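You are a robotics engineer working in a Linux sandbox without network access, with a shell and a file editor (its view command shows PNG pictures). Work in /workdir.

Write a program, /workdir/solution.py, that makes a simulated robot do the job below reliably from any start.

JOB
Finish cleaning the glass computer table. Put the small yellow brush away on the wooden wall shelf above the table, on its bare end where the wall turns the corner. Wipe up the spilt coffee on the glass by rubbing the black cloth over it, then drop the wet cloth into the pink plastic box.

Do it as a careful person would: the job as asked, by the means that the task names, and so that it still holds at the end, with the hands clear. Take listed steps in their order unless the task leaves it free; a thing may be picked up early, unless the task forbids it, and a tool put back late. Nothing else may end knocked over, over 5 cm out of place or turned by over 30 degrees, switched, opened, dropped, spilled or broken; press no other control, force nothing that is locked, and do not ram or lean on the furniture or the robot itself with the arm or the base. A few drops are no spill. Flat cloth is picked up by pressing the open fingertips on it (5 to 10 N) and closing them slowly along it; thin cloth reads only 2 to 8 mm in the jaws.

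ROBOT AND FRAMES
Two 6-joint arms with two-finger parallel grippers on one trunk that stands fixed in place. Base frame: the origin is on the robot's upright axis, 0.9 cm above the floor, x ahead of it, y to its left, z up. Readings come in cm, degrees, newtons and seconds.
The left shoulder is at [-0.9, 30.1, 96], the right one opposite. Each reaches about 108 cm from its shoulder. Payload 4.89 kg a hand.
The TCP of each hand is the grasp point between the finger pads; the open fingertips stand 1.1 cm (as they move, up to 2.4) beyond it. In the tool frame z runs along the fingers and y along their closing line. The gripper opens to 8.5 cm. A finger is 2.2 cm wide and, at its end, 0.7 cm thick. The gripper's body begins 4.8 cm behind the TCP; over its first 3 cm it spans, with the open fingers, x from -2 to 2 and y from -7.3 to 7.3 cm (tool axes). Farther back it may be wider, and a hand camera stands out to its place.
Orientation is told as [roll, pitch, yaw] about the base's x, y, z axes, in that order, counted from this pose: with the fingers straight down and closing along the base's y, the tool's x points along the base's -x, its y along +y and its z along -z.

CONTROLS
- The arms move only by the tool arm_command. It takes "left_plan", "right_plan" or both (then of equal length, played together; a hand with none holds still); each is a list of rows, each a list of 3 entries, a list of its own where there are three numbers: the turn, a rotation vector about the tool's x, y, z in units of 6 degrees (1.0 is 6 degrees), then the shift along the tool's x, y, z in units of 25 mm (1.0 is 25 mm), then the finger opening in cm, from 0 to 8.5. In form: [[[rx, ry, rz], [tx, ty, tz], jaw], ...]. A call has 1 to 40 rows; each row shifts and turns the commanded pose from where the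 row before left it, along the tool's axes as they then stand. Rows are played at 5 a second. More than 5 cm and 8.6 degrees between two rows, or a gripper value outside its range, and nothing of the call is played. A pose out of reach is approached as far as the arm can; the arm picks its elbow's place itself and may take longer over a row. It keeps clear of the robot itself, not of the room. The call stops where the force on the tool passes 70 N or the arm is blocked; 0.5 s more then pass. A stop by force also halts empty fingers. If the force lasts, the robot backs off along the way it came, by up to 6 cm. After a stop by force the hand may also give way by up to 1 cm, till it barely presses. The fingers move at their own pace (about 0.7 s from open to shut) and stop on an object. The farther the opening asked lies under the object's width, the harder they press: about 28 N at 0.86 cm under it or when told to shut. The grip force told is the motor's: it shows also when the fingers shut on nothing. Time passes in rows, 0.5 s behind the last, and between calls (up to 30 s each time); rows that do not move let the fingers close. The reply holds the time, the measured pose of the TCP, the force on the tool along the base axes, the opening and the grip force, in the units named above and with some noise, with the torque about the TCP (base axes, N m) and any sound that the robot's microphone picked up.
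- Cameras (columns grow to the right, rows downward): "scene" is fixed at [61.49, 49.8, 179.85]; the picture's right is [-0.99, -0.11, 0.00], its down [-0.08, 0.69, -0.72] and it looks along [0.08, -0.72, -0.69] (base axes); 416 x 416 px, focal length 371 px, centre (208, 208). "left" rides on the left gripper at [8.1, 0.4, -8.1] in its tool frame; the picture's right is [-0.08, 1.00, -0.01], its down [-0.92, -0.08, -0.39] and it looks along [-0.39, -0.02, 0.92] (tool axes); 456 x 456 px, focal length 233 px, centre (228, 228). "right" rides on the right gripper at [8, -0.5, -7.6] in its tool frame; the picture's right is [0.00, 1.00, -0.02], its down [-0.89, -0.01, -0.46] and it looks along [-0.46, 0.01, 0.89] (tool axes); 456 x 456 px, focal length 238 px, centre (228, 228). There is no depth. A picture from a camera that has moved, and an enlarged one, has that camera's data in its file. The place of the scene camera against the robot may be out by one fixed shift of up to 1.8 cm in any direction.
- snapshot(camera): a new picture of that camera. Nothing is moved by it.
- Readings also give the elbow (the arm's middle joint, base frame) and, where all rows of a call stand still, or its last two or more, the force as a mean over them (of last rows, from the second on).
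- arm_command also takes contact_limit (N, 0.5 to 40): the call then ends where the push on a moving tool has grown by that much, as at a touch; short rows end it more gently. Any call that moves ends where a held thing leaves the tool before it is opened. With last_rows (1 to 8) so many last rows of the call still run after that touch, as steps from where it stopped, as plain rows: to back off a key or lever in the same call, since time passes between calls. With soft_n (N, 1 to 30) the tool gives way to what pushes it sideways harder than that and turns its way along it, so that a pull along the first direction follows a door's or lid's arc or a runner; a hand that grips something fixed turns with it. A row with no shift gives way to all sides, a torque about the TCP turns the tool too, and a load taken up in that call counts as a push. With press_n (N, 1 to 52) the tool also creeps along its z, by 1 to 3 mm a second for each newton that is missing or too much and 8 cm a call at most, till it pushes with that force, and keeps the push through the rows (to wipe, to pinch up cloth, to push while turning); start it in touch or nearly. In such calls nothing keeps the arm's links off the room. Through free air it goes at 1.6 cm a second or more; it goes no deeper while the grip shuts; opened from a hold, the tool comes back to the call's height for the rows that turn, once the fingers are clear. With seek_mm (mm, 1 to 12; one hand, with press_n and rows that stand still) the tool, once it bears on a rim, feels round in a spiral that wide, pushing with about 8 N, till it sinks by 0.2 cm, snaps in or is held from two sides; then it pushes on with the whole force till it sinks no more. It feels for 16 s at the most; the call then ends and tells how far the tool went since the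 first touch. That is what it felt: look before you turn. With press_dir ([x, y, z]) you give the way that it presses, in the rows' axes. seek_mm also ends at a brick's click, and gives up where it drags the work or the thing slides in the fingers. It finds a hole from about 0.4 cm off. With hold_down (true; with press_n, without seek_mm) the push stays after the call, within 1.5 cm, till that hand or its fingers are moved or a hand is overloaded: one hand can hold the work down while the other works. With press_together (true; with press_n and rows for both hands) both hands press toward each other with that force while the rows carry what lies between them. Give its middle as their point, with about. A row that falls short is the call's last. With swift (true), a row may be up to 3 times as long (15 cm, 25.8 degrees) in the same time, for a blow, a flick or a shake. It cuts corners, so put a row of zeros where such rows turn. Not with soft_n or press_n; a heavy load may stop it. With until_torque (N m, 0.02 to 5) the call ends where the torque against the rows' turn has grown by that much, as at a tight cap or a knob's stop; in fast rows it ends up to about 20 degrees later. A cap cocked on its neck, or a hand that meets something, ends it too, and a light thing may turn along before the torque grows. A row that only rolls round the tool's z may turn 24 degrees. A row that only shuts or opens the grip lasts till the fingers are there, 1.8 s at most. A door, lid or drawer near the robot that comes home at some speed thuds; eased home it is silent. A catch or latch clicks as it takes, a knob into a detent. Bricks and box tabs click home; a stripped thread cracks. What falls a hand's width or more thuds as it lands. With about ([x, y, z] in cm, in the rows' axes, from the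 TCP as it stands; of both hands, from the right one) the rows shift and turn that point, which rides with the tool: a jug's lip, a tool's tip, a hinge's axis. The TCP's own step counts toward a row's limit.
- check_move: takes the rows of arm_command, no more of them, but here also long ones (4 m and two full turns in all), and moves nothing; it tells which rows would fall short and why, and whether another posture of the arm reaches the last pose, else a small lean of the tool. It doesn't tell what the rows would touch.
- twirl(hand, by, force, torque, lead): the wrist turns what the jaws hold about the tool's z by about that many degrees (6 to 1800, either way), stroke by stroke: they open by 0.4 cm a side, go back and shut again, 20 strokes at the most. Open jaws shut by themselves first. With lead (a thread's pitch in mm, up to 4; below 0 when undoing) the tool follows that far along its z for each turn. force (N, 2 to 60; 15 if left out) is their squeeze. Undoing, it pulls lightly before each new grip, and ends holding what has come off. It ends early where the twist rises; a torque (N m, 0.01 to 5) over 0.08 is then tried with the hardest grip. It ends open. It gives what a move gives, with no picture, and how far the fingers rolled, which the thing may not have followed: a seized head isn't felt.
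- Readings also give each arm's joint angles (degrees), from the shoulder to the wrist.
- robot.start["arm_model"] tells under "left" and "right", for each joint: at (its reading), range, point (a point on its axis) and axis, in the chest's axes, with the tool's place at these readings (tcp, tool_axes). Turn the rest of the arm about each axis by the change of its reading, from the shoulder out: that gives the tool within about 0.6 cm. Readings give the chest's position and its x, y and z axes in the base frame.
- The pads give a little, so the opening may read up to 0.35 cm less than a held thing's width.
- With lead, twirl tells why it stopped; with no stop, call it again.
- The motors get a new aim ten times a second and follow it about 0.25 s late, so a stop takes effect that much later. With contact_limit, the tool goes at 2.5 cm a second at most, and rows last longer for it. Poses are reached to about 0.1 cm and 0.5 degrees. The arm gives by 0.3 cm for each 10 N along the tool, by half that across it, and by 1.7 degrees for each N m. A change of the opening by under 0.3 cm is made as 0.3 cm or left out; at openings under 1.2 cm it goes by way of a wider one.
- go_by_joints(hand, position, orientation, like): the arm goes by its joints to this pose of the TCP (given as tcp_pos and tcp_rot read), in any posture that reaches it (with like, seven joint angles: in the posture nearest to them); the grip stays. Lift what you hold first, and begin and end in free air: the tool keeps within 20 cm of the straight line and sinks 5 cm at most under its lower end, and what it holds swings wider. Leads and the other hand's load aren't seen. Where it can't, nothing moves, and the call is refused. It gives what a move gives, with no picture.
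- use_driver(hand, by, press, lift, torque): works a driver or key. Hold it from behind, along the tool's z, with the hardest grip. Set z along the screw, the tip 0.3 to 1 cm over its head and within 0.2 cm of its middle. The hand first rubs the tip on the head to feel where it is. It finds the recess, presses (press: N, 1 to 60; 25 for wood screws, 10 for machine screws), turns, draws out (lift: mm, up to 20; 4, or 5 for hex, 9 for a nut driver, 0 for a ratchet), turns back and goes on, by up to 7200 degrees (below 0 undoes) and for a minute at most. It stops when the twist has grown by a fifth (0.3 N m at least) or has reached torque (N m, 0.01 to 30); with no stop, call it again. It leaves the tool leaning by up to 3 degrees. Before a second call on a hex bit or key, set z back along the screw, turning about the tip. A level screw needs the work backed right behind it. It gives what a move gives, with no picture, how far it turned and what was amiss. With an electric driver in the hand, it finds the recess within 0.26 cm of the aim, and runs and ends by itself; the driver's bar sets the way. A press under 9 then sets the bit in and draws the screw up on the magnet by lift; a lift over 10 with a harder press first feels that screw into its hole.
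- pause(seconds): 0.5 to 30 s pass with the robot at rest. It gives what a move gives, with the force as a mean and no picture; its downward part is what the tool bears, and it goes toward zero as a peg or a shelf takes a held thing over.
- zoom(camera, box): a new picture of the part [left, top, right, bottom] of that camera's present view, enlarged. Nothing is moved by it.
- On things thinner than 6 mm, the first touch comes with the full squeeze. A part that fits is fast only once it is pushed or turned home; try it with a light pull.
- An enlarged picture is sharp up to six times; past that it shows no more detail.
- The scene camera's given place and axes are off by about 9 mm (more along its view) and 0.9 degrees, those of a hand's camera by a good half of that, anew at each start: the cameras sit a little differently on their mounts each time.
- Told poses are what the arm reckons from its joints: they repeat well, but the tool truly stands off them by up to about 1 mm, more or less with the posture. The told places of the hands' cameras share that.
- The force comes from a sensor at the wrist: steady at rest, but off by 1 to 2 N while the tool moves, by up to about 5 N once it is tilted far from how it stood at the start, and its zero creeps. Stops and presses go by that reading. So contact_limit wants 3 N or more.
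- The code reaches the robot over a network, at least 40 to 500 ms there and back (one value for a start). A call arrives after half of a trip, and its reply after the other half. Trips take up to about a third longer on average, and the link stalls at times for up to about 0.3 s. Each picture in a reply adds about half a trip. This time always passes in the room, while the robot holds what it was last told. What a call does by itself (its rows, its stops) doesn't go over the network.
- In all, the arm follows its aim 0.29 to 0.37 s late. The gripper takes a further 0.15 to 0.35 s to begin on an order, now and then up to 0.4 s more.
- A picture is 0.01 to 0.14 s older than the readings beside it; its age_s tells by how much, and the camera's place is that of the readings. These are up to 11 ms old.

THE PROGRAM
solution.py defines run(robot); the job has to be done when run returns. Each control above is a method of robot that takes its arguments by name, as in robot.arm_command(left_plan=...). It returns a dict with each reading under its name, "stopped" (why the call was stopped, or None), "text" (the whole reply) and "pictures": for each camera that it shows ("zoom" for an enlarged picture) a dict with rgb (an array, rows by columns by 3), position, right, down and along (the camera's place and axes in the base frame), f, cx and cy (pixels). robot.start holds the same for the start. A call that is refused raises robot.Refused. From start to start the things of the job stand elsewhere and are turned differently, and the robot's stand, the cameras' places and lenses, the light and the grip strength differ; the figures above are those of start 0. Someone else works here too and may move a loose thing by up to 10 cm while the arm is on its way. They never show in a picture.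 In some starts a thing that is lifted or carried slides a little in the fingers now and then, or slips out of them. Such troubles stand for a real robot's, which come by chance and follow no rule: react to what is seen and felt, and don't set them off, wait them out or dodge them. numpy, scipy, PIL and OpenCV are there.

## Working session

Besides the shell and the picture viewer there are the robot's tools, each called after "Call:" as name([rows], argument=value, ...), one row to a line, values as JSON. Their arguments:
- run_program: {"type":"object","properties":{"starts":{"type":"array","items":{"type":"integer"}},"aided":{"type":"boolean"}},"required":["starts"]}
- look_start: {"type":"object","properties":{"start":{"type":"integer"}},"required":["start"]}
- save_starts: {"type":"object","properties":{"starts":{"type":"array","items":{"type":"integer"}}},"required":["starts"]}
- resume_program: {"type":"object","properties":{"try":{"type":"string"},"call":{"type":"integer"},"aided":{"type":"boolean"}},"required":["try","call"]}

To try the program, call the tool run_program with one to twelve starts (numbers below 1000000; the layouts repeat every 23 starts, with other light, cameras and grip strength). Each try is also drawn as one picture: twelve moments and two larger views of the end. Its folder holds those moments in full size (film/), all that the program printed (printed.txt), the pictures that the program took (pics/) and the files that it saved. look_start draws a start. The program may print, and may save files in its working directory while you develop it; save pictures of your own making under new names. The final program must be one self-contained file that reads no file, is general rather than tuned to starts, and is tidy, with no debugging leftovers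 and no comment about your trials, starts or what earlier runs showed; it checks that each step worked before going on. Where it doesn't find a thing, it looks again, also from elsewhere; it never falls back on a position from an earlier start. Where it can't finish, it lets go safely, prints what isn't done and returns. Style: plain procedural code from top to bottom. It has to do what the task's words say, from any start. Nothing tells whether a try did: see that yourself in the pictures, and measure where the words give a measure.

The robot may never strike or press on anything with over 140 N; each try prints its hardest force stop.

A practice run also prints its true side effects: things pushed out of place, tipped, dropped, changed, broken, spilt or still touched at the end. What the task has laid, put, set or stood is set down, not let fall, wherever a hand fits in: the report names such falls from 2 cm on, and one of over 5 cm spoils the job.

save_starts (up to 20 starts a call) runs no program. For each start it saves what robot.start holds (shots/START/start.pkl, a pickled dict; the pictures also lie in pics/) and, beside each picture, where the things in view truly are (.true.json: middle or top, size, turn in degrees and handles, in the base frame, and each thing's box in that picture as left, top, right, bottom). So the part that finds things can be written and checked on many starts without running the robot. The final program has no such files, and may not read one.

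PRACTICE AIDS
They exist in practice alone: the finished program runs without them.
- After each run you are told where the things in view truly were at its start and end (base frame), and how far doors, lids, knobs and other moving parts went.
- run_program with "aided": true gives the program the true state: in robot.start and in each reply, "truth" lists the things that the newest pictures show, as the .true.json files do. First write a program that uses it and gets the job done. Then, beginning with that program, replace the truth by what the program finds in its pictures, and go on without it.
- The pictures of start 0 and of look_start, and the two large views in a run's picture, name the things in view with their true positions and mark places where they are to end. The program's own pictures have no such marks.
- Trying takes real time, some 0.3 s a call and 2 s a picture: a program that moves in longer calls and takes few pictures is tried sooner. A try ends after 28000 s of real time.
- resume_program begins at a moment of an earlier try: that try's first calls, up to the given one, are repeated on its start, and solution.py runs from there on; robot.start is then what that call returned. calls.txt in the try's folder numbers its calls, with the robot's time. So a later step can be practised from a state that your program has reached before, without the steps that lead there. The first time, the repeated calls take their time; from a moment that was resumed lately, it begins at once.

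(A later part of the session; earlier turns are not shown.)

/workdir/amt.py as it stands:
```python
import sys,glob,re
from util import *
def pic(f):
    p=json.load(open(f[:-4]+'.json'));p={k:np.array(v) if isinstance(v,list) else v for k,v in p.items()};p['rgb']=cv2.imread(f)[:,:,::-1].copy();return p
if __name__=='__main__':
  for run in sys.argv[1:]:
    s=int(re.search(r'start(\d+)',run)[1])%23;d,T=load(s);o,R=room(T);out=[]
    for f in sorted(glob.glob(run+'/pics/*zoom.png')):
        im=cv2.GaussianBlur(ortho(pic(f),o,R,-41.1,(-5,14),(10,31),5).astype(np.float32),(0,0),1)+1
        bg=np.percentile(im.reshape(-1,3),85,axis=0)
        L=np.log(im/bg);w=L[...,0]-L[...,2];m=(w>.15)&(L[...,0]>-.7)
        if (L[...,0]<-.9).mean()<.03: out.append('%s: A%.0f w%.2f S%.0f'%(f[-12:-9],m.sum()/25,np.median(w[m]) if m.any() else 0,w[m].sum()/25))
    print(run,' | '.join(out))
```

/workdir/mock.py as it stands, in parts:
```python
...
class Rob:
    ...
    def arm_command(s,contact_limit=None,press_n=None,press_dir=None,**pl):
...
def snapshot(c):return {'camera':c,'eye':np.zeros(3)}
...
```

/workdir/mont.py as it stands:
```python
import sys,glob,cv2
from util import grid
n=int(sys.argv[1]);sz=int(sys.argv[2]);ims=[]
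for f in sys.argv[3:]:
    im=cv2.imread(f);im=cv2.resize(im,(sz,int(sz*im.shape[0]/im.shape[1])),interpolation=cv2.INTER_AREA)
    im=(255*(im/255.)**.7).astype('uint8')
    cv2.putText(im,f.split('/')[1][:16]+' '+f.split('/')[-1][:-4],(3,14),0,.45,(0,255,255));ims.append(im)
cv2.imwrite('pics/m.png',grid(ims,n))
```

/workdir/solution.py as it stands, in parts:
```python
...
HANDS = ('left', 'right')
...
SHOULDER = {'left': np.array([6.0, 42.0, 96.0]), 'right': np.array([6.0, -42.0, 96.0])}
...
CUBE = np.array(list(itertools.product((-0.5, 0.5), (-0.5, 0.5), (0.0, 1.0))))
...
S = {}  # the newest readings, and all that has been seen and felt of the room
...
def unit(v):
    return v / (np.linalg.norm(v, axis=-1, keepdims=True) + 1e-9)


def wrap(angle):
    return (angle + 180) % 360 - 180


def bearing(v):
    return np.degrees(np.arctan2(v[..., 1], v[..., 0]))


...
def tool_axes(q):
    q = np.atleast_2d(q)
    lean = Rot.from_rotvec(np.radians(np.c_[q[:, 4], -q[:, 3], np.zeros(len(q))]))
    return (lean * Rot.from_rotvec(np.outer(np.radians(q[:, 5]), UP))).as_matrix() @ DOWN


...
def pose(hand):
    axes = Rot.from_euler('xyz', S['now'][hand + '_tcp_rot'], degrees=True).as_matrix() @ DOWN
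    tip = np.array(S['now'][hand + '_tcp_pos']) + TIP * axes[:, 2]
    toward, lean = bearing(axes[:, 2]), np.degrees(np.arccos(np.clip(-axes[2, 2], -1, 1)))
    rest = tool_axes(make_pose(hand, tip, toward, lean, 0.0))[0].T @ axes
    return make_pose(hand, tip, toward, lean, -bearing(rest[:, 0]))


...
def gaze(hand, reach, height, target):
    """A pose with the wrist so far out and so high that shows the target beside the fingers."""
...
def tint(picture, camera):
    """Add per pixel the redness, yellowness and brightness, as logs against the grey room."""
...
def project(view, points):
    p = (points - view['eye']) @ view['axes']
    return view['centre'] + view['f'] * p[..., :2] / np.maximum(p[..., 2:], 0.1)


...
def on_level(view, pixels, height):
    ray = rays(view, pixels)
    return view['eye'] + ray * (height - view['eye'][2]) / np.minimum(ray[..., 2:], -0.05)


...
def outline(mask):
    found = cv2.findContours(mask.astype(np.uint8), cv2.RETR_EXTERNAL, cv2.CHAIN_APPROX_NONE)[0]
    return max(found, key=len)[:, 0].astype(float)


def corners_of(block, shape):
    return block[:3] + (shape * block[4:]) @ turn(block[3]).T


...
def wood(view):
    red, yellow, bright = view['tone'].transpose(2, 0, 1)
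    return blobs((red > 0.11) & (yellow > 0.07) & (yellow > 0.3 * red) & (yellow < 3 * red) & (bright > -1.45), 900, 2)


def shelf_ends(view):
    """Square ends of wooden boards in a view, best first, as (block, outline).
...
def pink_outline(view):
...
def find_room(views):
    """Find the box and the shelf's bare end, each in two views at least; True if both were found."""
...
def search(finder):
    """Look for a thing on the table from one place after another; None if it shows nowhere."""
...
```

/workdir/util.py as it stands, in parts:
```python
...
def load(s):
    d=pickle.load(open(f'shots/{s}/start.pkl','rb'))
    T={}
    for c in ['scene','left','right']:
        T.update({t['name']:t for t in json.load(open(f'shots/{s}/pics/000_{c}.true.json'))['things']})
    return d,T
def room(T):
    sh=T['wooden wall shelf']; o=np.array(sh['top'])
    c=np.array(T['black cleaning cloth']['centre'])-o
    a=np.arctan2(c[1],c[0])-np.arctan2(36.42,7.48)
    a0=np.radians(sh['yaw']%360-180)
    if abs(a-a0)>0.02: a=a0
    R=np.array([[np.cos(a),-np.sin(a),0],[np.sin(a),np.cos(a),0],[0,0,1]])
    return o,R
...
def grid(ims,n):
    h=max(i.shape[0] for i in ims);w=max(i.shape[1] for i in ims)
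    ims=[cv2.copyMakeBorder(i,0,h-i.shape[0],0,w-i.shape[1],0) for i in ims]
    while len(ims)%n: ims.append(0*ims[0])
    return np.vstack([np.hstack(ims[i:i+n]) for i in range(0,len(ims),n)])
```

```bash
cd /workdir && head -42 runs/016_start170/calls.txt | cut -c1-150 | tail -32; echo; tail -52 runs/016_start168/calls.txt | head -34 | cut -c1-150
```

```text
11 13.7 s arm_command
12 14.0 s snapshot
13 15.9 s arm_command
14 19.9 s arm_command
15 21.0 s arm_command
16 23.8 s arm_command
17 29.6 s arm_command
18 35.2 s arm_command
19 41.4 s arm_command
20 45.3 s arm_command
21 47.6 s arm_command
22 49.0 s arm_command
23 54.0 s arm_command
24 54.2 s snapshot
25 54.6 s zoom
26 60.8 s arm_command
27 61.0 s snapshot
28 62.9 s arm_command
29 66.6 s arm_command
30 68.5 s arm_command
31 71.2 s arm_command
32 76.9 s arm_command
33 82.6 s arm_command
34 88.9 s arm_command
35 93.0 s arm_command
36 95.4 s arm_command
37 96.9 s arm_command
38 101.8 s arm_command
39 102.1 s snapshot
40 102.5 s zoom
41 107.7 s arm_command
42 107.9 s snapshot

104 330.9 s zoom
105 331.7 s snapshot
106 338.1 s arm_command
107 340.8 s arm_command
108 349.2 s arm_command
109 357.6 s arm_command
110 366.0 s arm_command
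111 369.9 s arm_command
112 370.3 s snapshot
113 371.1 s zoom
114 371.8 s snapshot
115 372.5 s snapshot
116 376.9 s arm_command
117 377.4 s snapshot
118 380.4 s arm_command
119 384.8 s arm_command
120 387.2 s arm_command
121 389.4 s arm_command
122 389.9 s snapshot
123 390.6 s snapshot
124 396.5 s arm_command
125 397.0 s snapshot
126 397.7 s zoom
127 398.5 s snapshot
128 399.6 s snapshot
129 400.3 s zoom
130 401.1 s snapshot
131 401.8 s zoom
132 407.3 s arm_command
133 407.8 s snapshot
134 413.0 s arm_command
135 413.6 s snapshot
136 414.3 s zoom
137 415.0 s snapshot
```

View /workdir/runs/016_start168/film.png

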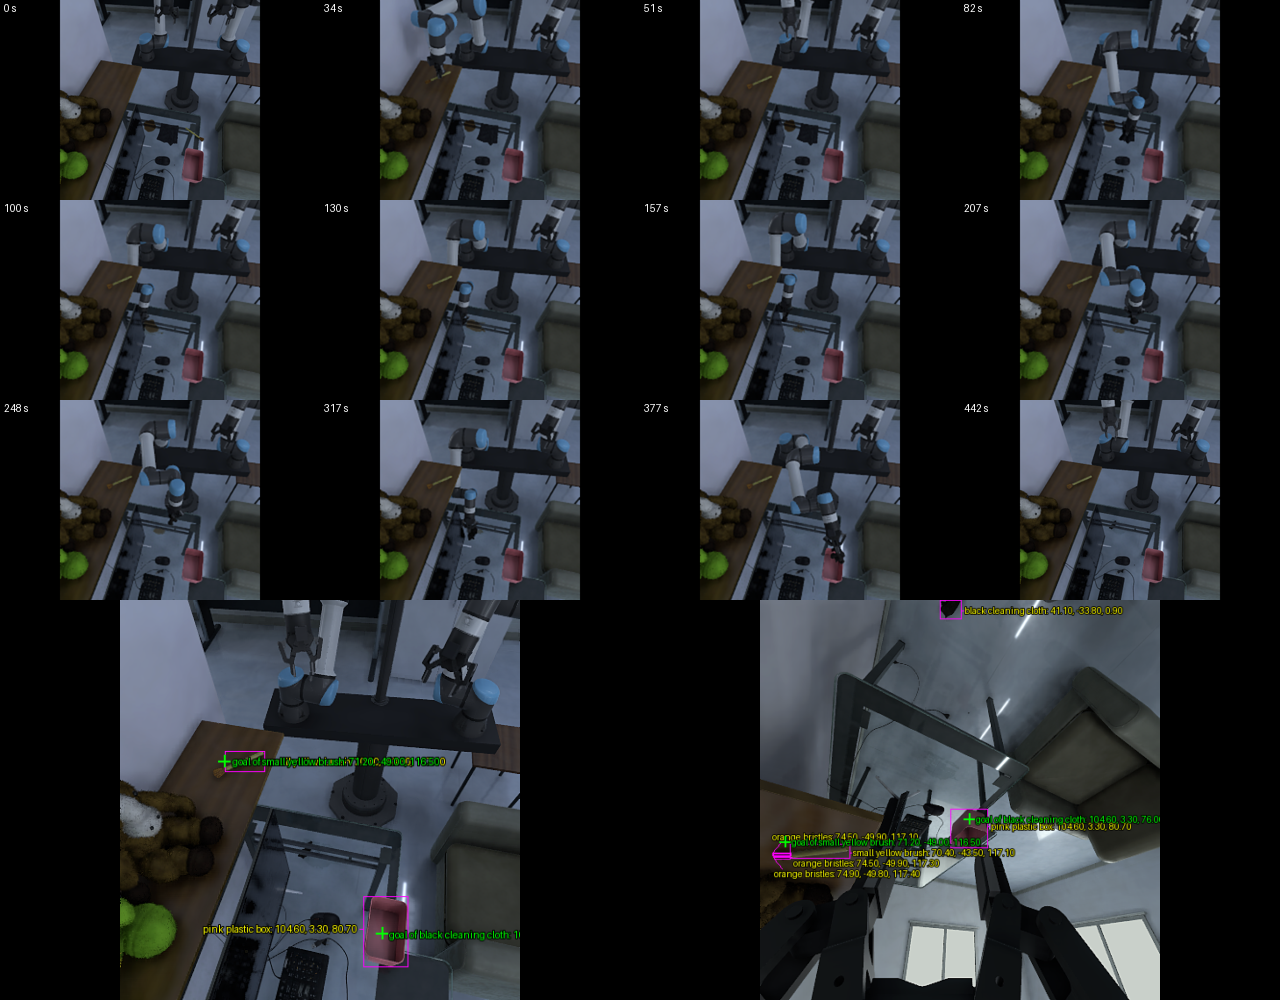

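```bash
cd /workdir && python3 mont.py 4 400 runs/016_start168/pics/{117,122,123,127}_right.png runs/016_start168/pics/125_scene.png runs/016_start170/pics/012_right.png runs/016_start170/film/0{1,2}_*.png; ls runs/016_start170/film
```

```text
00_0s.png
01_30s.png
02_48s.png
03_77s.png
04_95s.png
05_123s.png
06_155s.png
07_201s.png
08_241s.png
09_304s.png
10_363s.png
11_430s.png[ WARN:0@0.009] global loadsave.cpp:275 findDecoder imread_('runs/016_start168/pics/117_right.png'): can't open/read file: check file path/integrity
Traceback (most recent call last):
  File "/workdir/mont.py", line 5, in <module>
    im=cv2.imread(f);im=cv2.resize(im,(sz,int(sz*im.shape[0]/im.shape[1])),interpolation=cv2.INTER_AREA)
                                                 ^^^^^^^^
AttributeError: 'NoneType' object has no attribute 'shape'
```

View /workdir/pics/m.png

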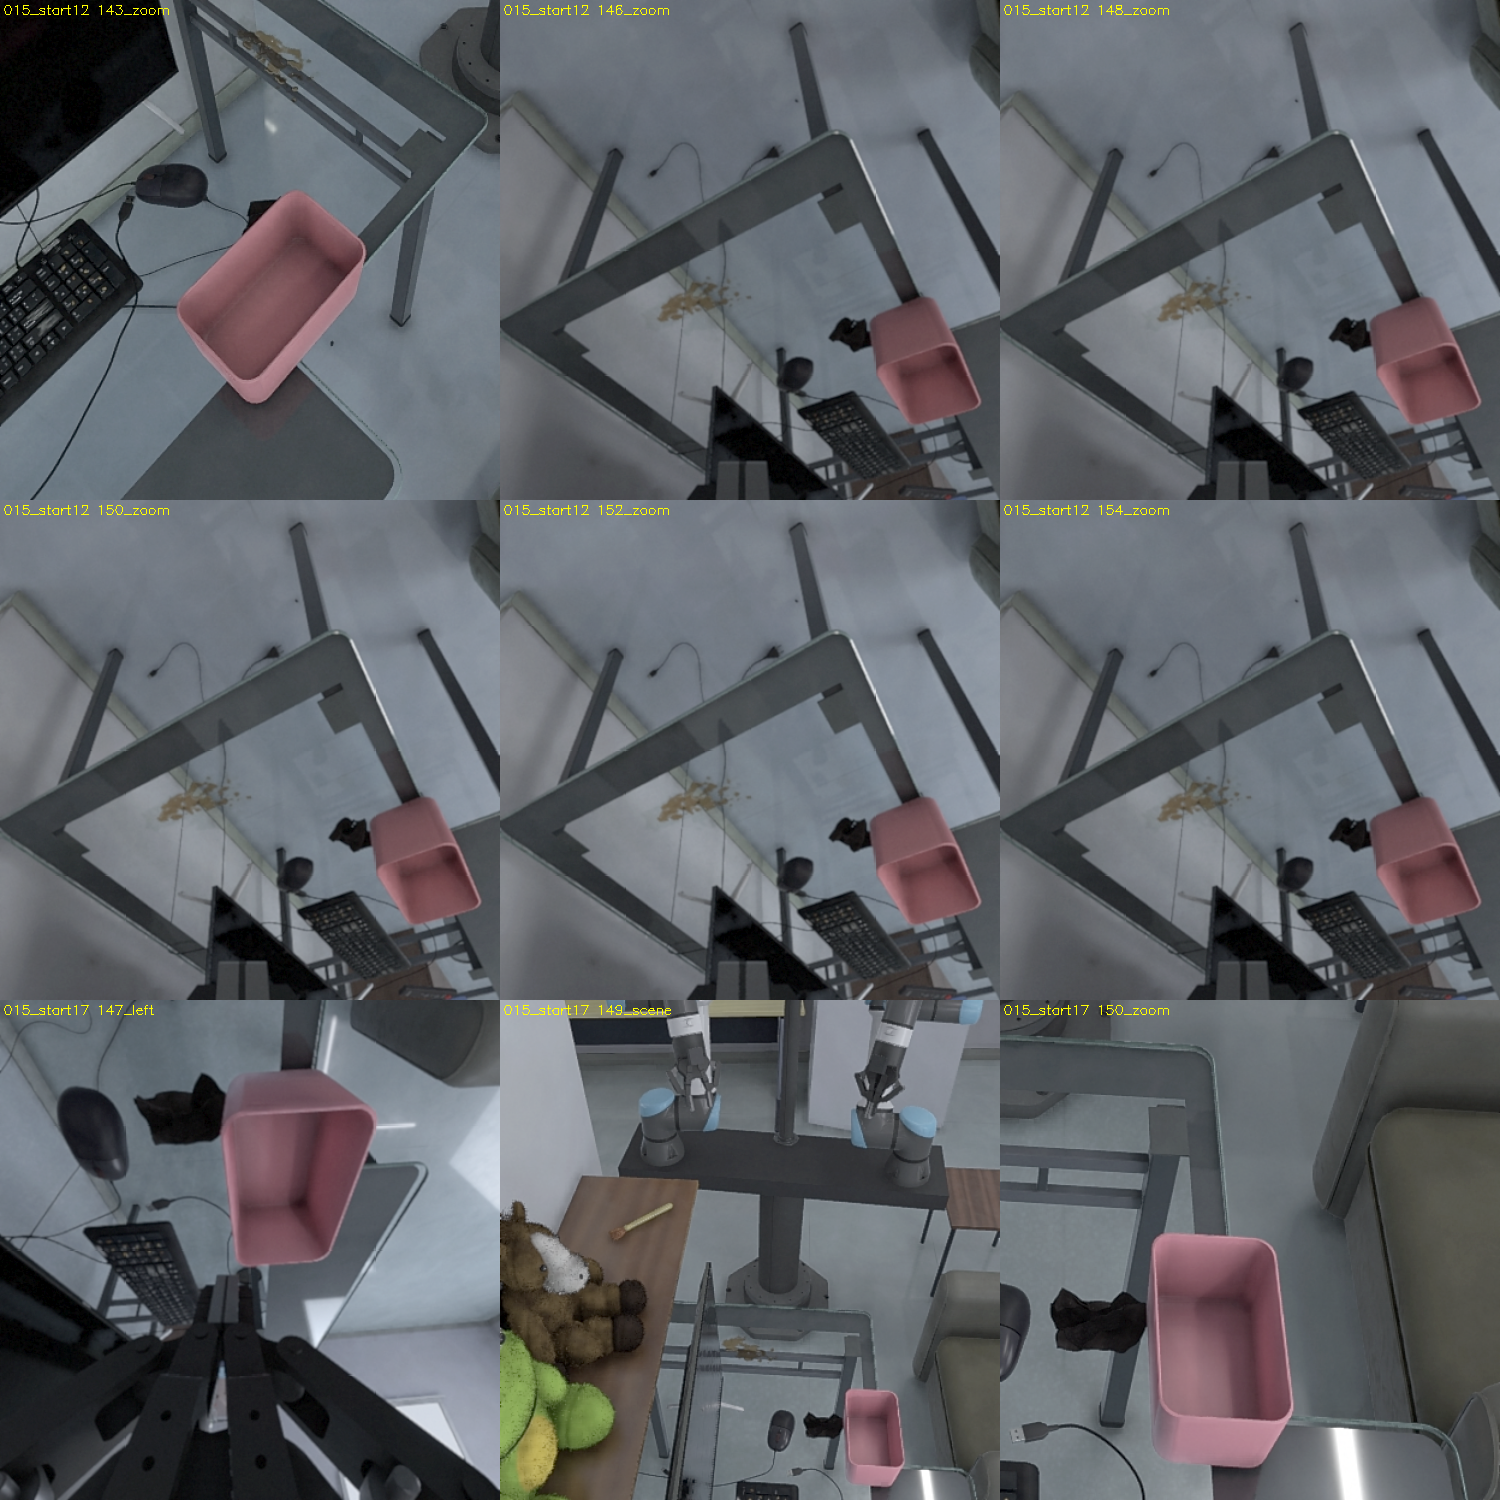

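```bash
cd /workdir && ls runs/016_start168/pics/1[12]*.png | xargs -n1 basename | tr '\n' ' '; rm pics/m.png; python3 mont.py 4 380 runs/016_start168/pics/{118,123,124}_right.png runs/016_start168/pics/126_scene.png runs/016_start170/pics/013_right.png runs/016_start170/film/0{1,2,3}_*.png
```

```text
113_left.png 114_zoom.png 115_right.png 124_left.png 125_zoom.png 126_right.png [ WARN:0@0.009] global loadsave.cpp:275 findDecoder imread_('runs/016_start168/pics/118_right.png'): can't open/read file: check file path/integrity
Traceback (most recent call last):
  File "/workdir/mont.py", line 5, in <module>
    im=cv2.imread(f);im=cv2.resize(im,(sz,int(sz*im.shape[0]/im.shape[1])),interpolation=cv2.INTER_AREA)
                                                 ^^^^^^^^
AttributeError: 'NoneType' object has no attribute 'shape'
```

View /workdir/pics/m.png

```text
The path /workdir/pics/m.png does not exist. Please provide a valid path.
```

```bash
cd /workdir && ls runs/016_start168/pics/1[3-5]*.png | xargs -n1 basename | tr '\n' ' '; echo; ls runs/016_start170/pics/0[0-3]*.png | xargs -n1 basename | tr '\n' ' '
```

```text
135_left.png 136_zoom.png 137_right.png 146_left.png 147_zoom.png 148_right.png 149_right.png 152_right.png 157_right.png 158_right.png 
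000_left.png 000_right.png 000_scene.png 002_right.png 003_left.png 006_left.png 007_zoom.png 008_right.png 009_zoom.png 010_left.png 011_zoom.png 014_right.png 032_left.png 033_zoom.png 036_right.png 
```

```bash
cd /workdir && python3 mont.py 4 380 runs/016_start168/pics/{152,157,158}_right.png $(ls runs/016_start168/pics/16*_scene.png | head -1) runs/016_start170/pics/014_right.png runs/016_start170/film/0{1,2,3}_*.png
```

```text
(no output)
```

View /workdir/pics/m.png

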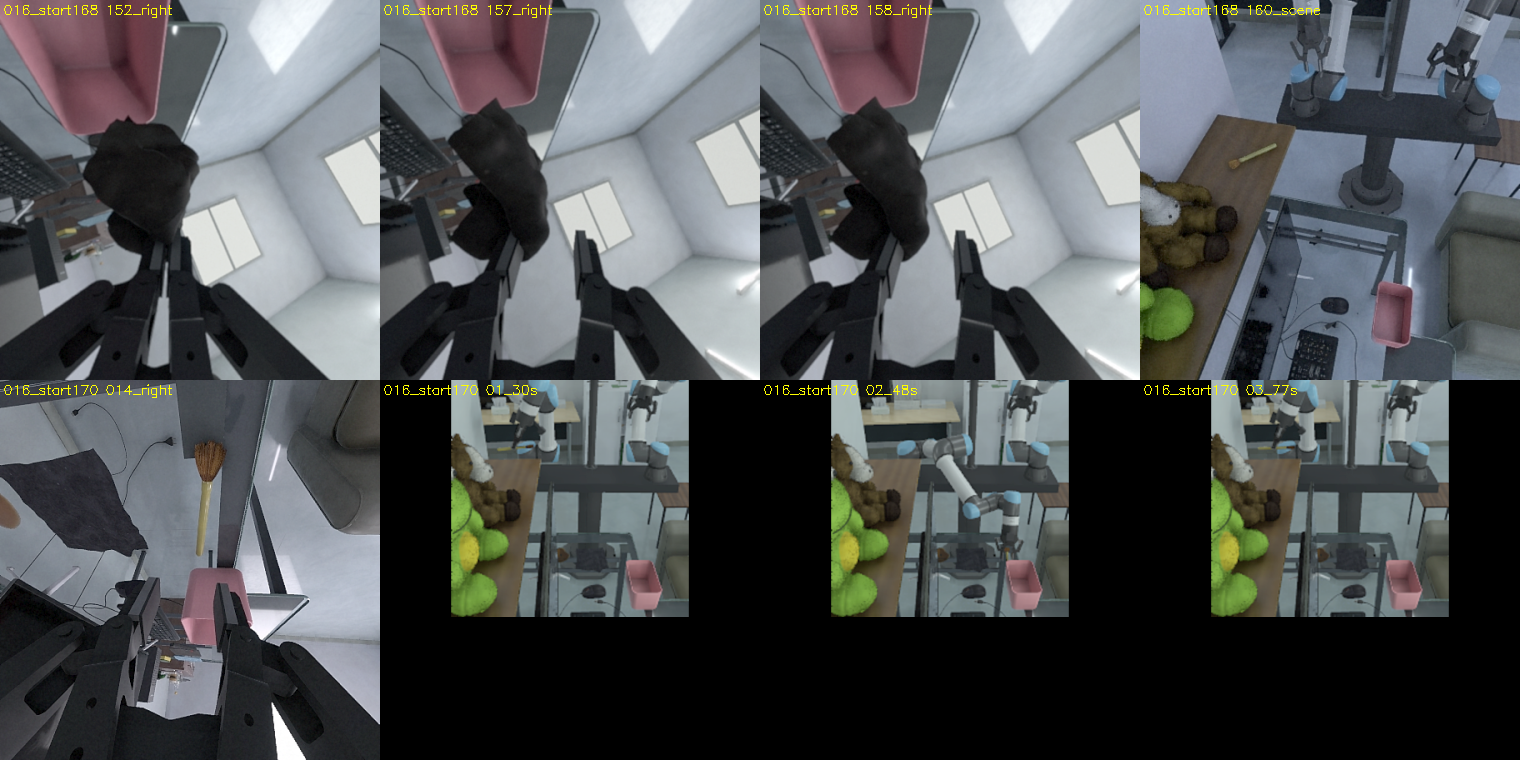

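```bash
cd /workdir && cat util.py | head -30; cat > t22.py <<'EOF'
import glob,sys,re
from amt import pic
from util import load,room
import numpy as np
np.set_printoptions(precision=1,suppress=True,linewidth=170)
exec(open('solution.py').read())
Z={161:115.2,162:115.9,163:115.9,164:116.2,165:115.2,166:116.4,167:115.9,168:116.5,169:115.7,170:116.4,171:117.0,172:116.4}
for s,z in Z.items():
    d='runs/016_start%d/pics/'%s;S.clear();S['grey']={}
    V={c:tint(pic(d+'000_%s.png'%c),c) for c in('left','right','scene')}
    ok=find_room([tint(pic(d+'002_right.png'),'right'),tint(pic(d+'003_left.png'),'left'),V['scene']])
    _,T=load(s%23);o,R=room(T)
    print(s,ok,[v['camera'] for v,_ in S['board outlines']],'dz %.1f dtab %.1f'%(S['shelf']-z,S['table']-z+41.1),'corner',((S['corner']-o)@R)[:2],'depth %.1f yaw %.1f'%(S['depth'],wrap(S['yaw']-bearing(R[:,0]))))
EOF
python3 t22.py; ls shots | tr '\n' ' '
```

```text
import pickle, json, numpy as np, cv2
def load(s):
    d=pickle.load(open(f'shots/{s}/start.pkl','rb'))
    T={}
    for c in ['scene','left','right']:
        T.update({t['name']:t for t in json.load(open(f'shots/{s}/pics/000_{c}.true.json'))['things']})
    return d,T
def room(T):
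    sh=T['wooden wall shelf']; o=np.array(sh['top'])
    c=np.array(T['black cleaning cloth']['centre'])-o
    a=np.arctan2(c[1],c[0])-np.arctan2(36.42,7.48)
    a0=np.radians(sh['yaw']%360-180)
    if abs(a-a0)>0.02: a=a0
    R=np.array([[np.cos(a),-np.sin(a),0],[np.sin(a),np.cos(a),0],[0,0,1]])
    return o,R
def proj(p,P):
    d=np.asarray(P,float)-p['position']
    z=d@np.array(p['along'])
    return np.stack([p['cx']+p['f']*(d@np.array(p['right']))/z,p['cy']+p['f']*(d@np.array(p['down']))/z],-1)
def ortho(p,o,R,z,xr,yr,k):
    X,Y=np.meshgrid(np.arange(xr[0],xr[1],1/k),np.arange(yr[1],yr[0],-1/k))
    P=np.stack([X,Y,0*X+z],-1)@R.T+o
    uv=proj(p,P).astype(np.float32)-.5
    return cv2.remap(p['rgb'],uv[...,0],uv[...,1],cv2.INTER_CUBIC)
def grid(ims,n):
    h=max(i.shape[0] for i in ims);w=max(i.shape[1] for i in ims)
    ims=[cv2.copyMakeBorder(i,0,h-i.shape[0],0,w-i.shape[1],0) for i in ims]
    while len(ims)%n: ims.append(0*ims[0])
    return np.vstack([np.hstack(ims[i:i+n]) for i in range(0,len(ims),n)])
161 True ['left', 'scene'] dz 0.6 dtab -0.1 corner [-15.9  14.3] depth 27.4 yaw -0.1
162 True ['right', 'left', 'scene'] dz -0.7 dtab -1.6 corner [-15.1  13. ] depth 27.5 yaw 0.1
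163 True ['right', 'left', 'scene'] dz -0.0 dtab -1.2 corner [-15.5  13.2] depth 27.3 yaw 0.8
164 True ['right', 'left'] dz 0.0 dtab -2.3 corner [-15.5  13.1] depth 27.6 yaw -0.1
165 True ['right', 'left', 'scene'] dz -0.8 dtab 0.9 corner [-15.1  13.4] depth 27.4 yaw -0.1
166 True ['right', 'left', 'scene'] dz -1.1 dtab 2.0 corner [-13.5  11. ] depth 27.5 yaw 1.0
167 True ['right', 'left', 'scene'] dz -1.2 dtab -1.5 corner [-14.5  12.6] depth 27.8 yaw 0.8
168 True ['right', 'left', 'scene'] dz -0.4 dtab -0.5 corner [-14.5  13.1] depth 27.3 yaw -0.1
169 True ['right', 'left', 'scene'] dz -0.2 dtab -0.5 corner [-14.2  12.5] depth 27.9 yaw -2.7
170 True ['right', 'scene'] dz 5.0 dtab -0.1 corner [-19.4  14.8] depth 23.9 yaw -0.8
171 True ['right', 'left', 'scene'] dz -0.6 dtab -0.5 corner [-14.7  12.4] depth 27.8 yaw 0.9
172 True ['right', 'left', 'scene'] dz 1.1 dtab 0.5 corner [-15.   13.9] depth 26.9 yaw -0.7
0 1 10 11 12 13 14 15 16 17 18 19 2 20 21 22 23 24 25 26 27 28 29 3 30 31 32 33 34 35 36 37 38 39 4 5 6 7 8 9 
```

```bash
cd /workdir && cat > t23.py <<'EOF'
import glob,sys,re
from amt import pic
import util
import numpy as np
exec(open('solution.py').read())
ims=[]
for s,f in ((170,'002_right'),(170,'003_left'),(170,'000_scene'),(161,'002_right'),(169,'002_right'),(169,'003_left'),(169,'000_scene'),(164,'000_scene')):
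    d='runs/016_start%d/pics/'%s;S.clear();S['grey']={};c=f[4:]
    tint(pic(d+'000_%s.png'%c),c);p=pic(d+f+'.png');v=tint(p,c)
    im=(255*(p['rgb'][...,::-1]/255.)**.7).astype('uint8').copy()
    for b in wood(v):
        for u,w in outline(b).astype(int): im[w,u]=(0,255,0)
    for blk,px in shelf_ends(v)[:1]:
        for u,w in px.astype(int): cv2.circle(im,(u,w),1,(0,0,255))
    im=cv2.resize(im,(380,380),interpolation=cv2.INTER_AREA);cv2.putText(im,'%d %s'%(s,f),(3,14),0,.45,(0,255,255));ims.append(im)
cv2.imwrite('pics/m.png',util.grid(ims,4))
EOF
python3 t23.py
```

```text
(no output)
```

View /workdir/pics/m.png

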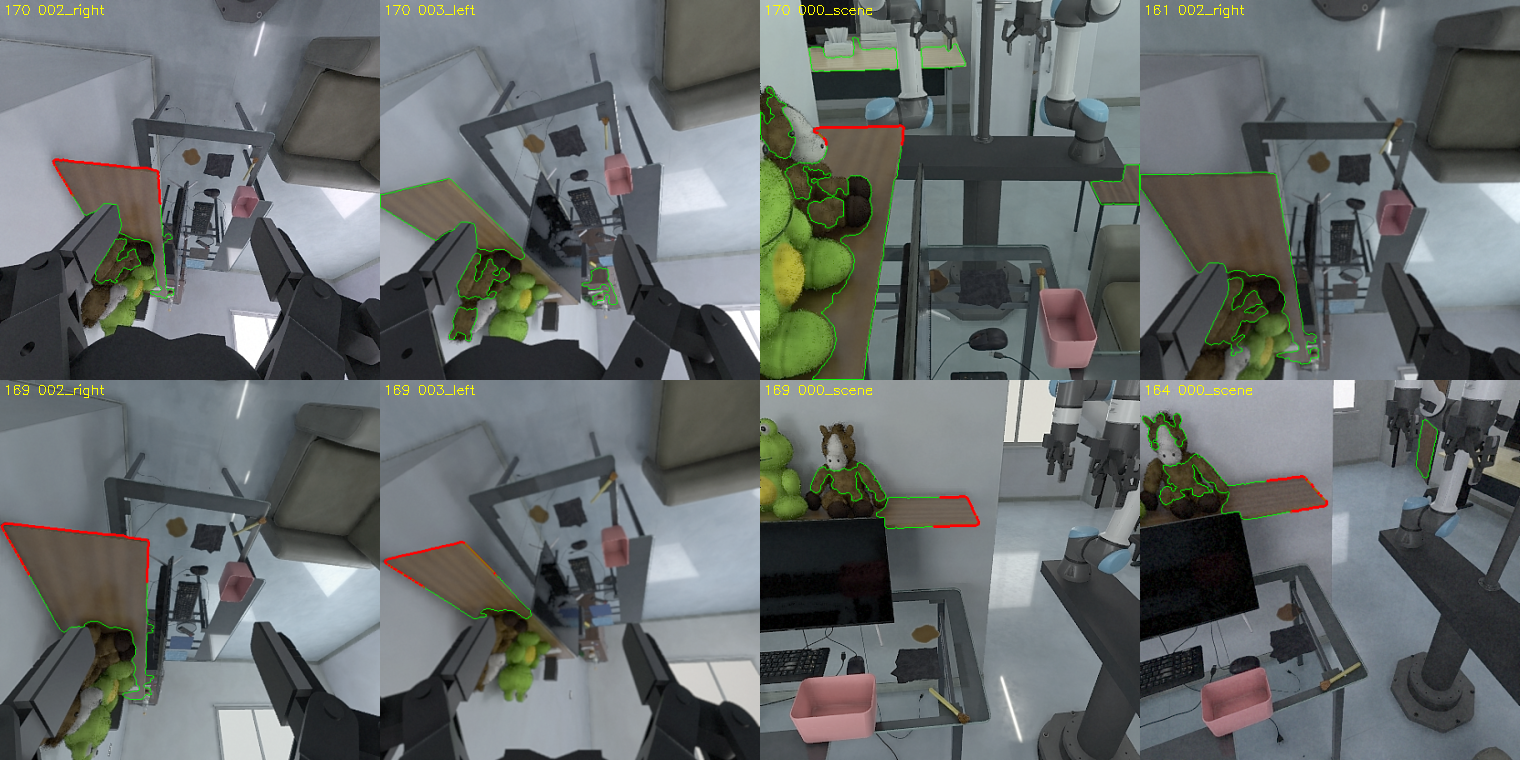

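```bash
cd /workdir && cat > t24.py <<'EOF'
import glob,sys,re,os
from amt import pic
from util import load,room
import numpy as np
np.set_printoptions(precision=1,suppress=True,linewidth=170)
exec(open('solution.py').read())
Z={161:115.2,162:115.9,163:115.9,164:116.2,165:115.2,166:116.4,167:115.9,168:116.5,169:115.7,170:116.4,171:117.0,172:116.4}
for d in sorted(glob.glob('runs/01[456]_start*/pics/')):
    s=int(re.search(r'start(\d+)',d)[1]);z=Z.get(s,116.0);S.clear();S['grey']={}
    V={c:tint(pic(d+'000_%s.png'%c),c) for c in('left','right','scene')}
    H=[tint(pic(d+'002_right.png'),'right'),tint(pic(d+'003_left.png'),'left')]
    _,T=load(s%23);o,R=room(T);out=[]
    for views in (H+[V['scene']],H):
        if find_room(views):
            out.append('%s dz%.1f dt%.1f %s d%.1f y%.1f'%(''.join(v['camera'][0] for v,_ in S['board outlines']),S['shelf']-z,S['table']-z+41.1,((S['corner']-o)@R)[:2]+[15,-13],S['depth'],wrap(S['yaw']-bearing(R[:,0]))))
        else: out.append('-')
    print(s,' | '.join(out))
EOF
python3 t24.py
```

```text
116 rls dz-0.3 dt-1.0 [ 0.1 -0.2] d27.5 y0.6 | rl dz-0.7 dt-1.9 [ 0.4 -0.2] d27.6 y-0.3
120 rls dz0.2 dt0.4 [0.5 0.7] d26.8 y1.8 | rl dz1.0 dt1.8 [-0.1  2. ] d26.4 y0.8
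123 rls dz-0.8 dt-1.6 [0.  0.2] d28.0 y-1.1 | rl dz-0.9 dt-1.0 [-0.1  0.1] d27.6 y-1.3
125 rls dz0.7 dt1.4 [0.4 0.6] d27.5 y1.1 | rl dz0.6 dt3.3 [0.6 0.5] d27.4 y0.4
129 rls dz-0.4 dt-0.3 [ 0.4 -0.6] d27.4 y0.4 | rl dz-0.4 dt-0.6 [ 0.8 -0.3] d27.5 y-0.5
131 rls dz0.0 dt-0.2 [0.1 0.1] d27.7 y-0.6 | rl dz-0.3 dt0.3 [ 0.4 -0.3] d27.9 y-0.4
133 rs dz-0.9 dt0.9 [ 1.  -0.1] d27.2 y0.4 | -
94 rls dz0.2 dt0.2 [-0.9  0.3] d27.3 y-1.3 | rl dz0.2 dt2.3 [-0.8  0.4] d27.4 y-1.9
96 rls dz-1.6 dt-1.7 [ 0.1 -0.2] d27.7 y-0.1 | rl dz-2.1 dt-0.6 [ 0.5 -0.5] d27.9 y-0.2
99 rls dz0.1 dt-0.4 [0.4 0.1] d27.6 y-0.1 | rl dz-0.4 dt0.6 [ 0.7 -0.4] d27.9 y0.3
1 rls dz0.1 dt-0.9 [-0.7 -0.2] d27.6 y0.7 | rl dz-0.2 dt-2.8 [-0.2 -0.2] d27.8 y0.0
12 rls dz1.3 dt2.4 [-0.2  0.2] d27.4 y-0.8 | rl dz0.9 dt3.2 [ 0.  -0.2] d27.6 y-0.7
123 rls dz-0.8 dt-1.6 [0.  0.2] d27.9 y-1.1 | rl dz-0.9 dt-1.0 [-0.1  0.1] d27.6 y-1.3
129 rls dz-0.5 dt-0.2 [ 0.5 -0.6] d27.4 y0.4 | rl dz-0.5 dt-0.4 [ 0.9 -0.3] d27.5 y-0.6
17 - | -
20 rls dz0.9 dt-0.1 [0.4 0.3] d27.6 y-0.4 | rl dz1.0 dt0.4 [0.2 0.3] d27.2 y-0.5
3 rls dz-0.6 dt-1.0 [-0.4 -0.7] d27.7 y0.9 | rl dz-0.8 dt-2.9 [-0.1 -0.7] d27.9 y0.3
6 rls dz-1.0 dt-3.0 [0.6 0.1] d27.7 y0.4 | rl dz-1.4 dt-4.0 [ 1.1 -0.2] d27.7 y-0.4
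9 rls dz0.1 dt0.4 [-0.1  0.7] d27.3 y0.7 | rl dz-0.4 dt-0.3 [0.3 0.4] d27.6 y0.3
161 ls dz0.6 dt-0.1 [-0.9  1.3] d27.4 y-0.1 | -
162 rls dz-0.7 dt-1.6 [-0.1 -0. ] d27.5 y0.1 | rl dz-1.0 dt-2.2 [0.5 0. ] d27.8 y-0.8
163 rls dz-0.0 dt-1.2 [-0.5  0.2] d27.3 y0.8 | rl dz-0.5 dt-1.0 [ 0.2 -0. ] d27.5 y0.0
164 rl dz0.0 dt-2.3 [-0.5  0.1] d27.6 y-0.1 | rl dz0.0 dt-3.5 [-0.5  0.1] d27.6 y-0.1
165 rls dz-0.8 dt0.9 [-0.1  0.4] d27.4 y-0.1 | rl dz-1.3 dt1.9 [0.5 0.2] d27.6 y-0.6
166 rls dz-1.1 dt2.0 [ 1.5 -2. ] d27.5 y1.0 | rl dz-0.5 dt2.0 [ 1.1 -1.3] d27.4 y1.1
167 rls dz-1.2 dt-1.5 [ 0.5 -0.4] d27.8 y0.8 | rl dz-1.1 dt-0.5 [ 0.6 -0.1] d27.6 y-0.2
168 rls dz-0.4 dt-0.5 [0.5 0.1] d27.3 y-0.1 | rl dz-1.2 dt-1.4 [ 1.1 -0.7] d27.6 y-0.0
169 rls dz-0.2 dt-0.5 [ 0.8 -0.5] d27.9 y-2.7 | rl dz-0.2 dt0.3 [ 0.  -0.6] d27.9 y-0.6
170 rs dz5.0 dt-0.1 [-4.4  1.8] d23.9 y-0.8 | -
171 rls dz-0.6 dt-0.5 [ 0.3 -0.6] d27.8 y0.9 | rl dz-0.6 dt2.4 [ 0.9 -0.4] d27.9 y-0.7
172 rls dz1.1 dt0.5 [0.  0.9] d26.9 y-0.7 | rl dz1.1 dt3.0 [0.1 0.9] d26.9 y-0.9
```

```bash
cd /workdir && cat > t25.py <<'EOF'
from util import load,room
import numpy as np
np.set_printoptions(precision=0,suppress=True,linewidth=170)
exec(open('solution.py').read())
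res={}
for s in range(40):
    d,T=load(s);o,R=room(T);b=T['pink plastic box'];t=o[2]-41.1
    S.clear();S.update(now=d,grey={},lens={})
    V={c:tint(p,c) for c,p in d['pictures'].items()}
    pts=np.vstack([[o+R@[x,y,0] for x in(-15,-8,-1) for y in (13,0,-14.5) if x==-15 or y],corners_of(np.r_[b['centre'][:2],t,b['yaw']+90,19,12,11],CUBE)])
    sc=V['scene'];board,box=np.array([80,0,115.]),np.array([80,0,80.])
    if boards:=wood(sc):
        e=on_level(sc,outline(boards[0]),115);board=e[np.argmin(np.linalg.norm(e[:,:2],axis=1))]
    if (px:=pink_outline(sc)) is not None: box=on_level(sc,px.mean(0),80)
    for h in HANDS:
        q0=pose(h);A0=tool_axes(q0)[0];S['lens'][h]=(V[h]['eye']-q0[:3])@A0;M=A0.T@V[h]['axes']
        out=(q0[:3]-SHOULDER[h])*[1,1,0];out=unit(out)*min(np.linalg.norm(out),42)
        for look,(bo,bx) in enumerate(((board,box),(o+R@[-8,-1,0],np.r_[b['centre'][:2],t]))):
            for w in (.5,.65,.8,.9,1):
                q=gaze(h,out,168,w*bo+(1-w)*bx);A=tool_axes(q)[0];v={**V[h],'eye':q[:3]+A@S['lens'][h],'axes':A@M}
                uv=project(v,pts);m=min(uv.min(),456-uv.max())
                fing=project(v,np.array([q[:3]+A@[x,sg*(4.4+max(0,-z-4)*.5),z] for sg in(-1,1) for x in(-1.1,0,1.1) for z in np.arange(-1.3,-8,-.3)]))
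                m=min(m,np.linalg.norm(uv[:,None]-fing,axis=-1).min()-8)
                res.setdefault((look,h,w),[]).append(m)
for k in sorted(res): r=np.array(res[k]);print(k,np.percentile(r,[0,10,25,50]),(r<2).sum())
EOF
python3 t25.py
```

```text
(0, 'left', 0.5) [-21.  -4.  10.  15.] 6
(0, 'left', 0.65) [-7. -5. -1.  4.] 14
(0, 'left', 0.8) [-7. -6. -3. -1.] 29
(0, 'left', 0.9) [-57. -26.  -9.   7.] 17
(0, 'left', 1) [-136.  -95.  -70.  -40.] 33
(0, 'right', 0.5) [-101.  -86.  -68.  -40.] 39
(0, 'right', 0.65) [-42. -30. -18.   2.] 20
(0, 'right', 0.8) [-7. -1.  7. 16.] 6
(0, 'right', 0.9) [-67.  -6.  -5.   1.] 21
(0, 'right', 1) [-164.   -5.   -4.   -2.] 25
(1, 'left', 0.5) [ 7. 19. 24. 28.] 0
(1, 'left', 0.65) [-2.  1.  3.  6.] 7
(1, 'left', 0.8) [-18.  -1.  13.  22.] 5
(1, 'left', 0.9) [-82. -59. -44. -15.] 28
(1, 'left', 1) [-179. -142. -113.  -83.] 39
(1, 'right', 0.5) [-59. -37. -24.   2.] 20
(1, 'right', 0.65) [-6. 18. 24. 32.] 2
(1, 'right', 0.8) [-26.  14.  16.  20.] 2
(1, 'right', 0.9) [-98.   2.  19.  25.] 4
(1, 'right', 1) [-229.  -65.  -32.  -15.] 30
```

```bash
cd /workdir && grep -h " grip " runs/01[45]*/printed.txt | awk '{print $3}' | sort -n | sed -n '1,3p;$p' | tr '\n' ' '; cat > solution.py <<'EOF'
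Z=[0,0,0]
def run(robot):
    print(robot.start['right_tcp_pos'],robot.start['right_tcp_rot'],robot.start['right_grip_width'])
    robot.snapshot(camera='right')
    for k in (1,-1,-1,1):
        r=robot.arm_command(right_plan=[[[0,0,3.75*k],Z,3.5]]*3);print(r['stopped'],r['right_force'])
        robot.snapshot(camera='right')
EOF
```

```text
-1.16 -0.98 -0.69 2.02 
```

Call:
resume_program(try="016_start168", call=120)

```text
start 168: the program ran to its end; ended at 398 s after 9 calls; force stops 0; side effects: none; picture: runs/017_start168/film.png
truly, at the start (base frame, cm): small yellow brush middle [79.9, 3.9, 76.0], turned 57.0 degrees; wooden wall shelf top [71.2, -49.0, 116.5], turned 174.0 degrees; black cleaning cloth middle [82.4, -13.5, 75.4], its own corners [[89.7, -6.7, 75.6], [75.2, -6.5, 75.4], [74.6, -19.8, 75.6], [87.8, -21.8, 75.4]], 100% lying open; pink plastic box middle [104.6, 3.3, 80.7], turned -96.0 degrees
truly, at the end (base frame, cm): small yellow brush middle [70.4, -43.5, 117.1], turned -51.0 degrees; wooden wall shelf top [71.2, -49.0, 116.5], turned 174.0 degrees; black cleaning cloth middle [104.0, 1.7, 76.6], its own corners [[105.0, -1.3, 76.8], [103.8, 0.8, 75.8], [102.8, 0.9, 76.0], [102.3, -0.6, 77.0]], 20% lying open; pink plastic box middle [104.6, 3.3, 80.7], turned -96.0 degrees; black computer mouse middle [102.4, -15.7, 77.1], turned -179.0 degrees; right mouse button middle [101.3, -18.2, 77.5], turned to -0.0 degrees (shut 0.0, open 2.0); left mouse button middle [103.6, -18.2, 77.5], turned to -0.0 degrees (shut 0.0, open 2.0); keyboard usb plug middle [109.5, -17.2, 75.8], turned -144.0 degrees; number pad enter key middle [114.4, -17.1, 76.7], slid to -0.0 (shut 0.0, open 0.2); number pad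 point key middle [116.3, -16.3, 76.7], slid to -0.0 (shut 0.0, open 0.2); number pad three key middle [116.2, -18.2, 76.7], slid to -0.0 (shut 0.0, open 0.2); number pad zero key middle [119.2, -16.6, 76.7], slid to -0.0 (shut 0.0, open 0.2); number pad plus key middle [114.0, -20.9, 76.7], slid to -0.0 (shut 0.0, open 0.2); number pad two key middle [118.1, -18.4, 76.7], slid to -0.0 (shut 0.0, open 0.2); number pad six key middle [116.0, -20.1, 76.7], slid to -0.0 (shut 0.0, open 0.2); number pad one key middle [120.0, -18.6, 76.7], slid to -0.0 (shut 0.0, open 0.2)
truly, parts that move: right mouse button turns from 0 (shut) to 2 (open) degrees: -0 at the start, -0 to -0 on the way, -0 at the end; left mouse button turns from 0 (shut) to 2 (open) degrees: -0 at the start, -0 to -0 on the way, -0 at the end; number pad enter key slides from 0 (shut) to 2 (open) mm: -0 at the start, -0 to -0 on the way, -0 at the end; number pad point key slides from 0 (shut) to 2 (open) mm: -0 at the start, -0 to -0 on the way, -0 at the end; number pad plus key slides from 0 (shut) to 2 (open) mm: -0 at the start, -0 to -0 on the way, -0 at the end; number pad three key slides from 0 (shut) to 2 (open) mm: -0 at the start, -0 to -0 on the way, -0 at the end; number pad six key slides from 0 (shut) to 2 (open) mm: -0 at the start, -0 to -0 on the way, -0 at the end; number pad minus key slides from 0 (shut) to 2 (open) mm: -0 at the start, -0 to -0 on the way, -0 at the end
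[101.75, 2.16, 90.57] [40.9, -48.4, -25.6] 3.46
None [2.8, 0.0, -0.3]
None [3.1, 0.1, -0.8]
None [3.1, 0.3, -0.8]
None [2.9, 0.6, -0.6]
```

```bash
cd /workdir && rm pics/m.png; python3 mont.py 5 260 $(ls runs/017_start168/pics/*_right.png | tail -5)
```

```text
(no output)
```

View /workdir/pics/m.png

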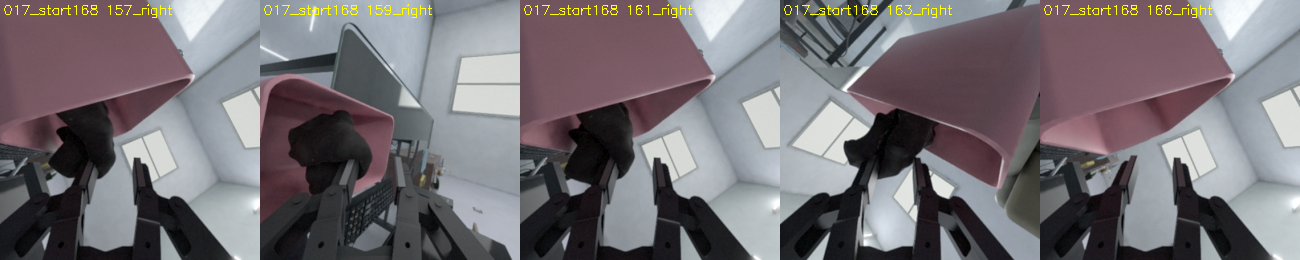

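```bash
cd /workdir && cat > solution.py <<'EOF'
Z=[0,0,0]
def run(robot):
    # back along the fingers and forward again
    r=robot.arm_command(right_plan=[[Z,[0,0,k*1.4],3.5] for k in (-1,1,-1,1)]);print(r['stopped'],r['right_force'])
    robot.snapshot(camera='right')
    import numpy as np
    from scipy.spatial.transform import Rotation as Rot
    A=Rot.from_euler('xyz',r['right_tcp_rot'],degrees=True).as_matrix()@np.diag([-1.,1,-1])
    r=robot.arm_command(right_plan=[[Z,(k*1.8*A[2]).tolist(),3.5] for k in (1,-1,1,-1)]);print(r['stopped'],r['right_force'])
    robot.snapshot(camera='right')
EOF
```

```text
(no output)
```

Call:
resume_program(try="016_start168", call=120)

```text
start 168: the program ran to its end; ended at 393 s after 4 calls; force stops 0; side effects: black cloth is still touched; picture: runs/018_start168/film.png
truly, at the start (base frame, cm): small yellow brush middle [79.9, 3.9, 76.0], turned 57.0 degrees; wooden wall shelf top [71.2, -49.0, 116.5], turned 174.0 degrees; black cleaning cloth middle [82.4, -13.5, 75.4], its own corners [[89.7, -6.7, 75.6], [75.2, -6.5, 75.4], [74.6, -19.8, 75.6], [87.8, -21.8, 75.4]], 100% lying open; pink plastic box middle [104.6, 3.3, 80.7], turned -96.0 degrees
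truly, at the end (base frame, cm): small yellow brush middle [70.4, -43.5, 117.1], turned -51.0 degrees; wooden wall shelf top [71.2, -49.0, 116.5], turned 174.0 degrees; black cleaning cloth middle [104.2, 1.4, 84.9], its own corners [[107.6, -0.2, 81.8], [102.8, 3.3, 79.0], [102.5, 3.2, 81.1], [104.2, -0.4, 84.1]], 19% lying open; pink plastic box middle [104.6, 3.3, 80.7], turned -96.0 degrees; black computer mouse middle [102.4, -15.7, 77.1], turned -179.0 degrees; right mouse button middle [101.3, -18.2, 77.5], turned to -0.0 degrees (shut 0.0, open 2.0); left mouse button middle [103.6, -18.2, 77.5], turned to -0.0 degrees (shut 0.0, open 2.0); keyboard usb plug middle [109.5, -17.2, 75.8], turned -144.0 degrees; number pad enter key middle [114.4, -17.1, 76.7], slid to -0.0 (shut 0.0, open 0.2); number pad point key middle [116.3, -16.3, 76.7], slid to -0.0 (shut 0.0, open 0.2); number pad three key middle [116.2, -18.2, 76.7], slid to -0.0 (shut 0.0, open 0.2); number pad zero key middle [119.2, -16.6, 76.7], slid to -0.0 (shut 0.0, open 0.2); number pad plus key middle [114.0, -20.9, 76.7], slid to -0.0 (shut 0.0, open 0.2); number pad two key middle [118.1, -18.4, 76.7], slid to -0.0 (shut 0.0, open 0.2); number pad six key middle [116.0, -20.1, 76.7], slid to -0.0 (shut 0.0, open 0.2); number pad one key middle [120.0, -18.6, 76.7], slid to -0.0 (shut 0.0, open 0.2)
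truly, parts that move: right mouse button turns from 0 (shut) to 2 (open) degrees: -0 at the start, -0 to -0 on the way, -0 at the end; left mouse button turns from 0 (shut) to 2 (open) degrees: -0 at the start, -0 to -0 on the way, -0 at the end; number pad enter key slides from 0 (shut) to 2 (open) mm: -0 at the start, -0 to -0 on the way, -0 at the end; number pad point key slides from 0 (shut) to 2 (open) mm: -0 at the start, -0 to -0 on the way, -0 at the end; number pad three key slides from 0 (shut) to 2 (open) mm: -0 at the start, -0 to -0 on the way, -0 at the end; number pad zero key slides from 0 (shut) to 2 (open) mm: -0 at the start, -0 to -0 on the way, -0 at the end; number pad plus key slides from 0 (shut) to 2 (open) mm: -0 at the start, -0 to -0 on the way, -0 at the end; number pad two key slides from 0 (shut) to 2 (open) mm: -0 at the start, -0 to -0 on the way, -0 at the end
None [2.3, -0.1, -1.2]
None [2.7, -0.2, -0.8]
```

```bash
cd /workdir && rm pics/m.png; python3 mont.py 2 260 $(ls runs/018_start168/pics/*_right.png | tail -2)
```

```text
(no output)
```

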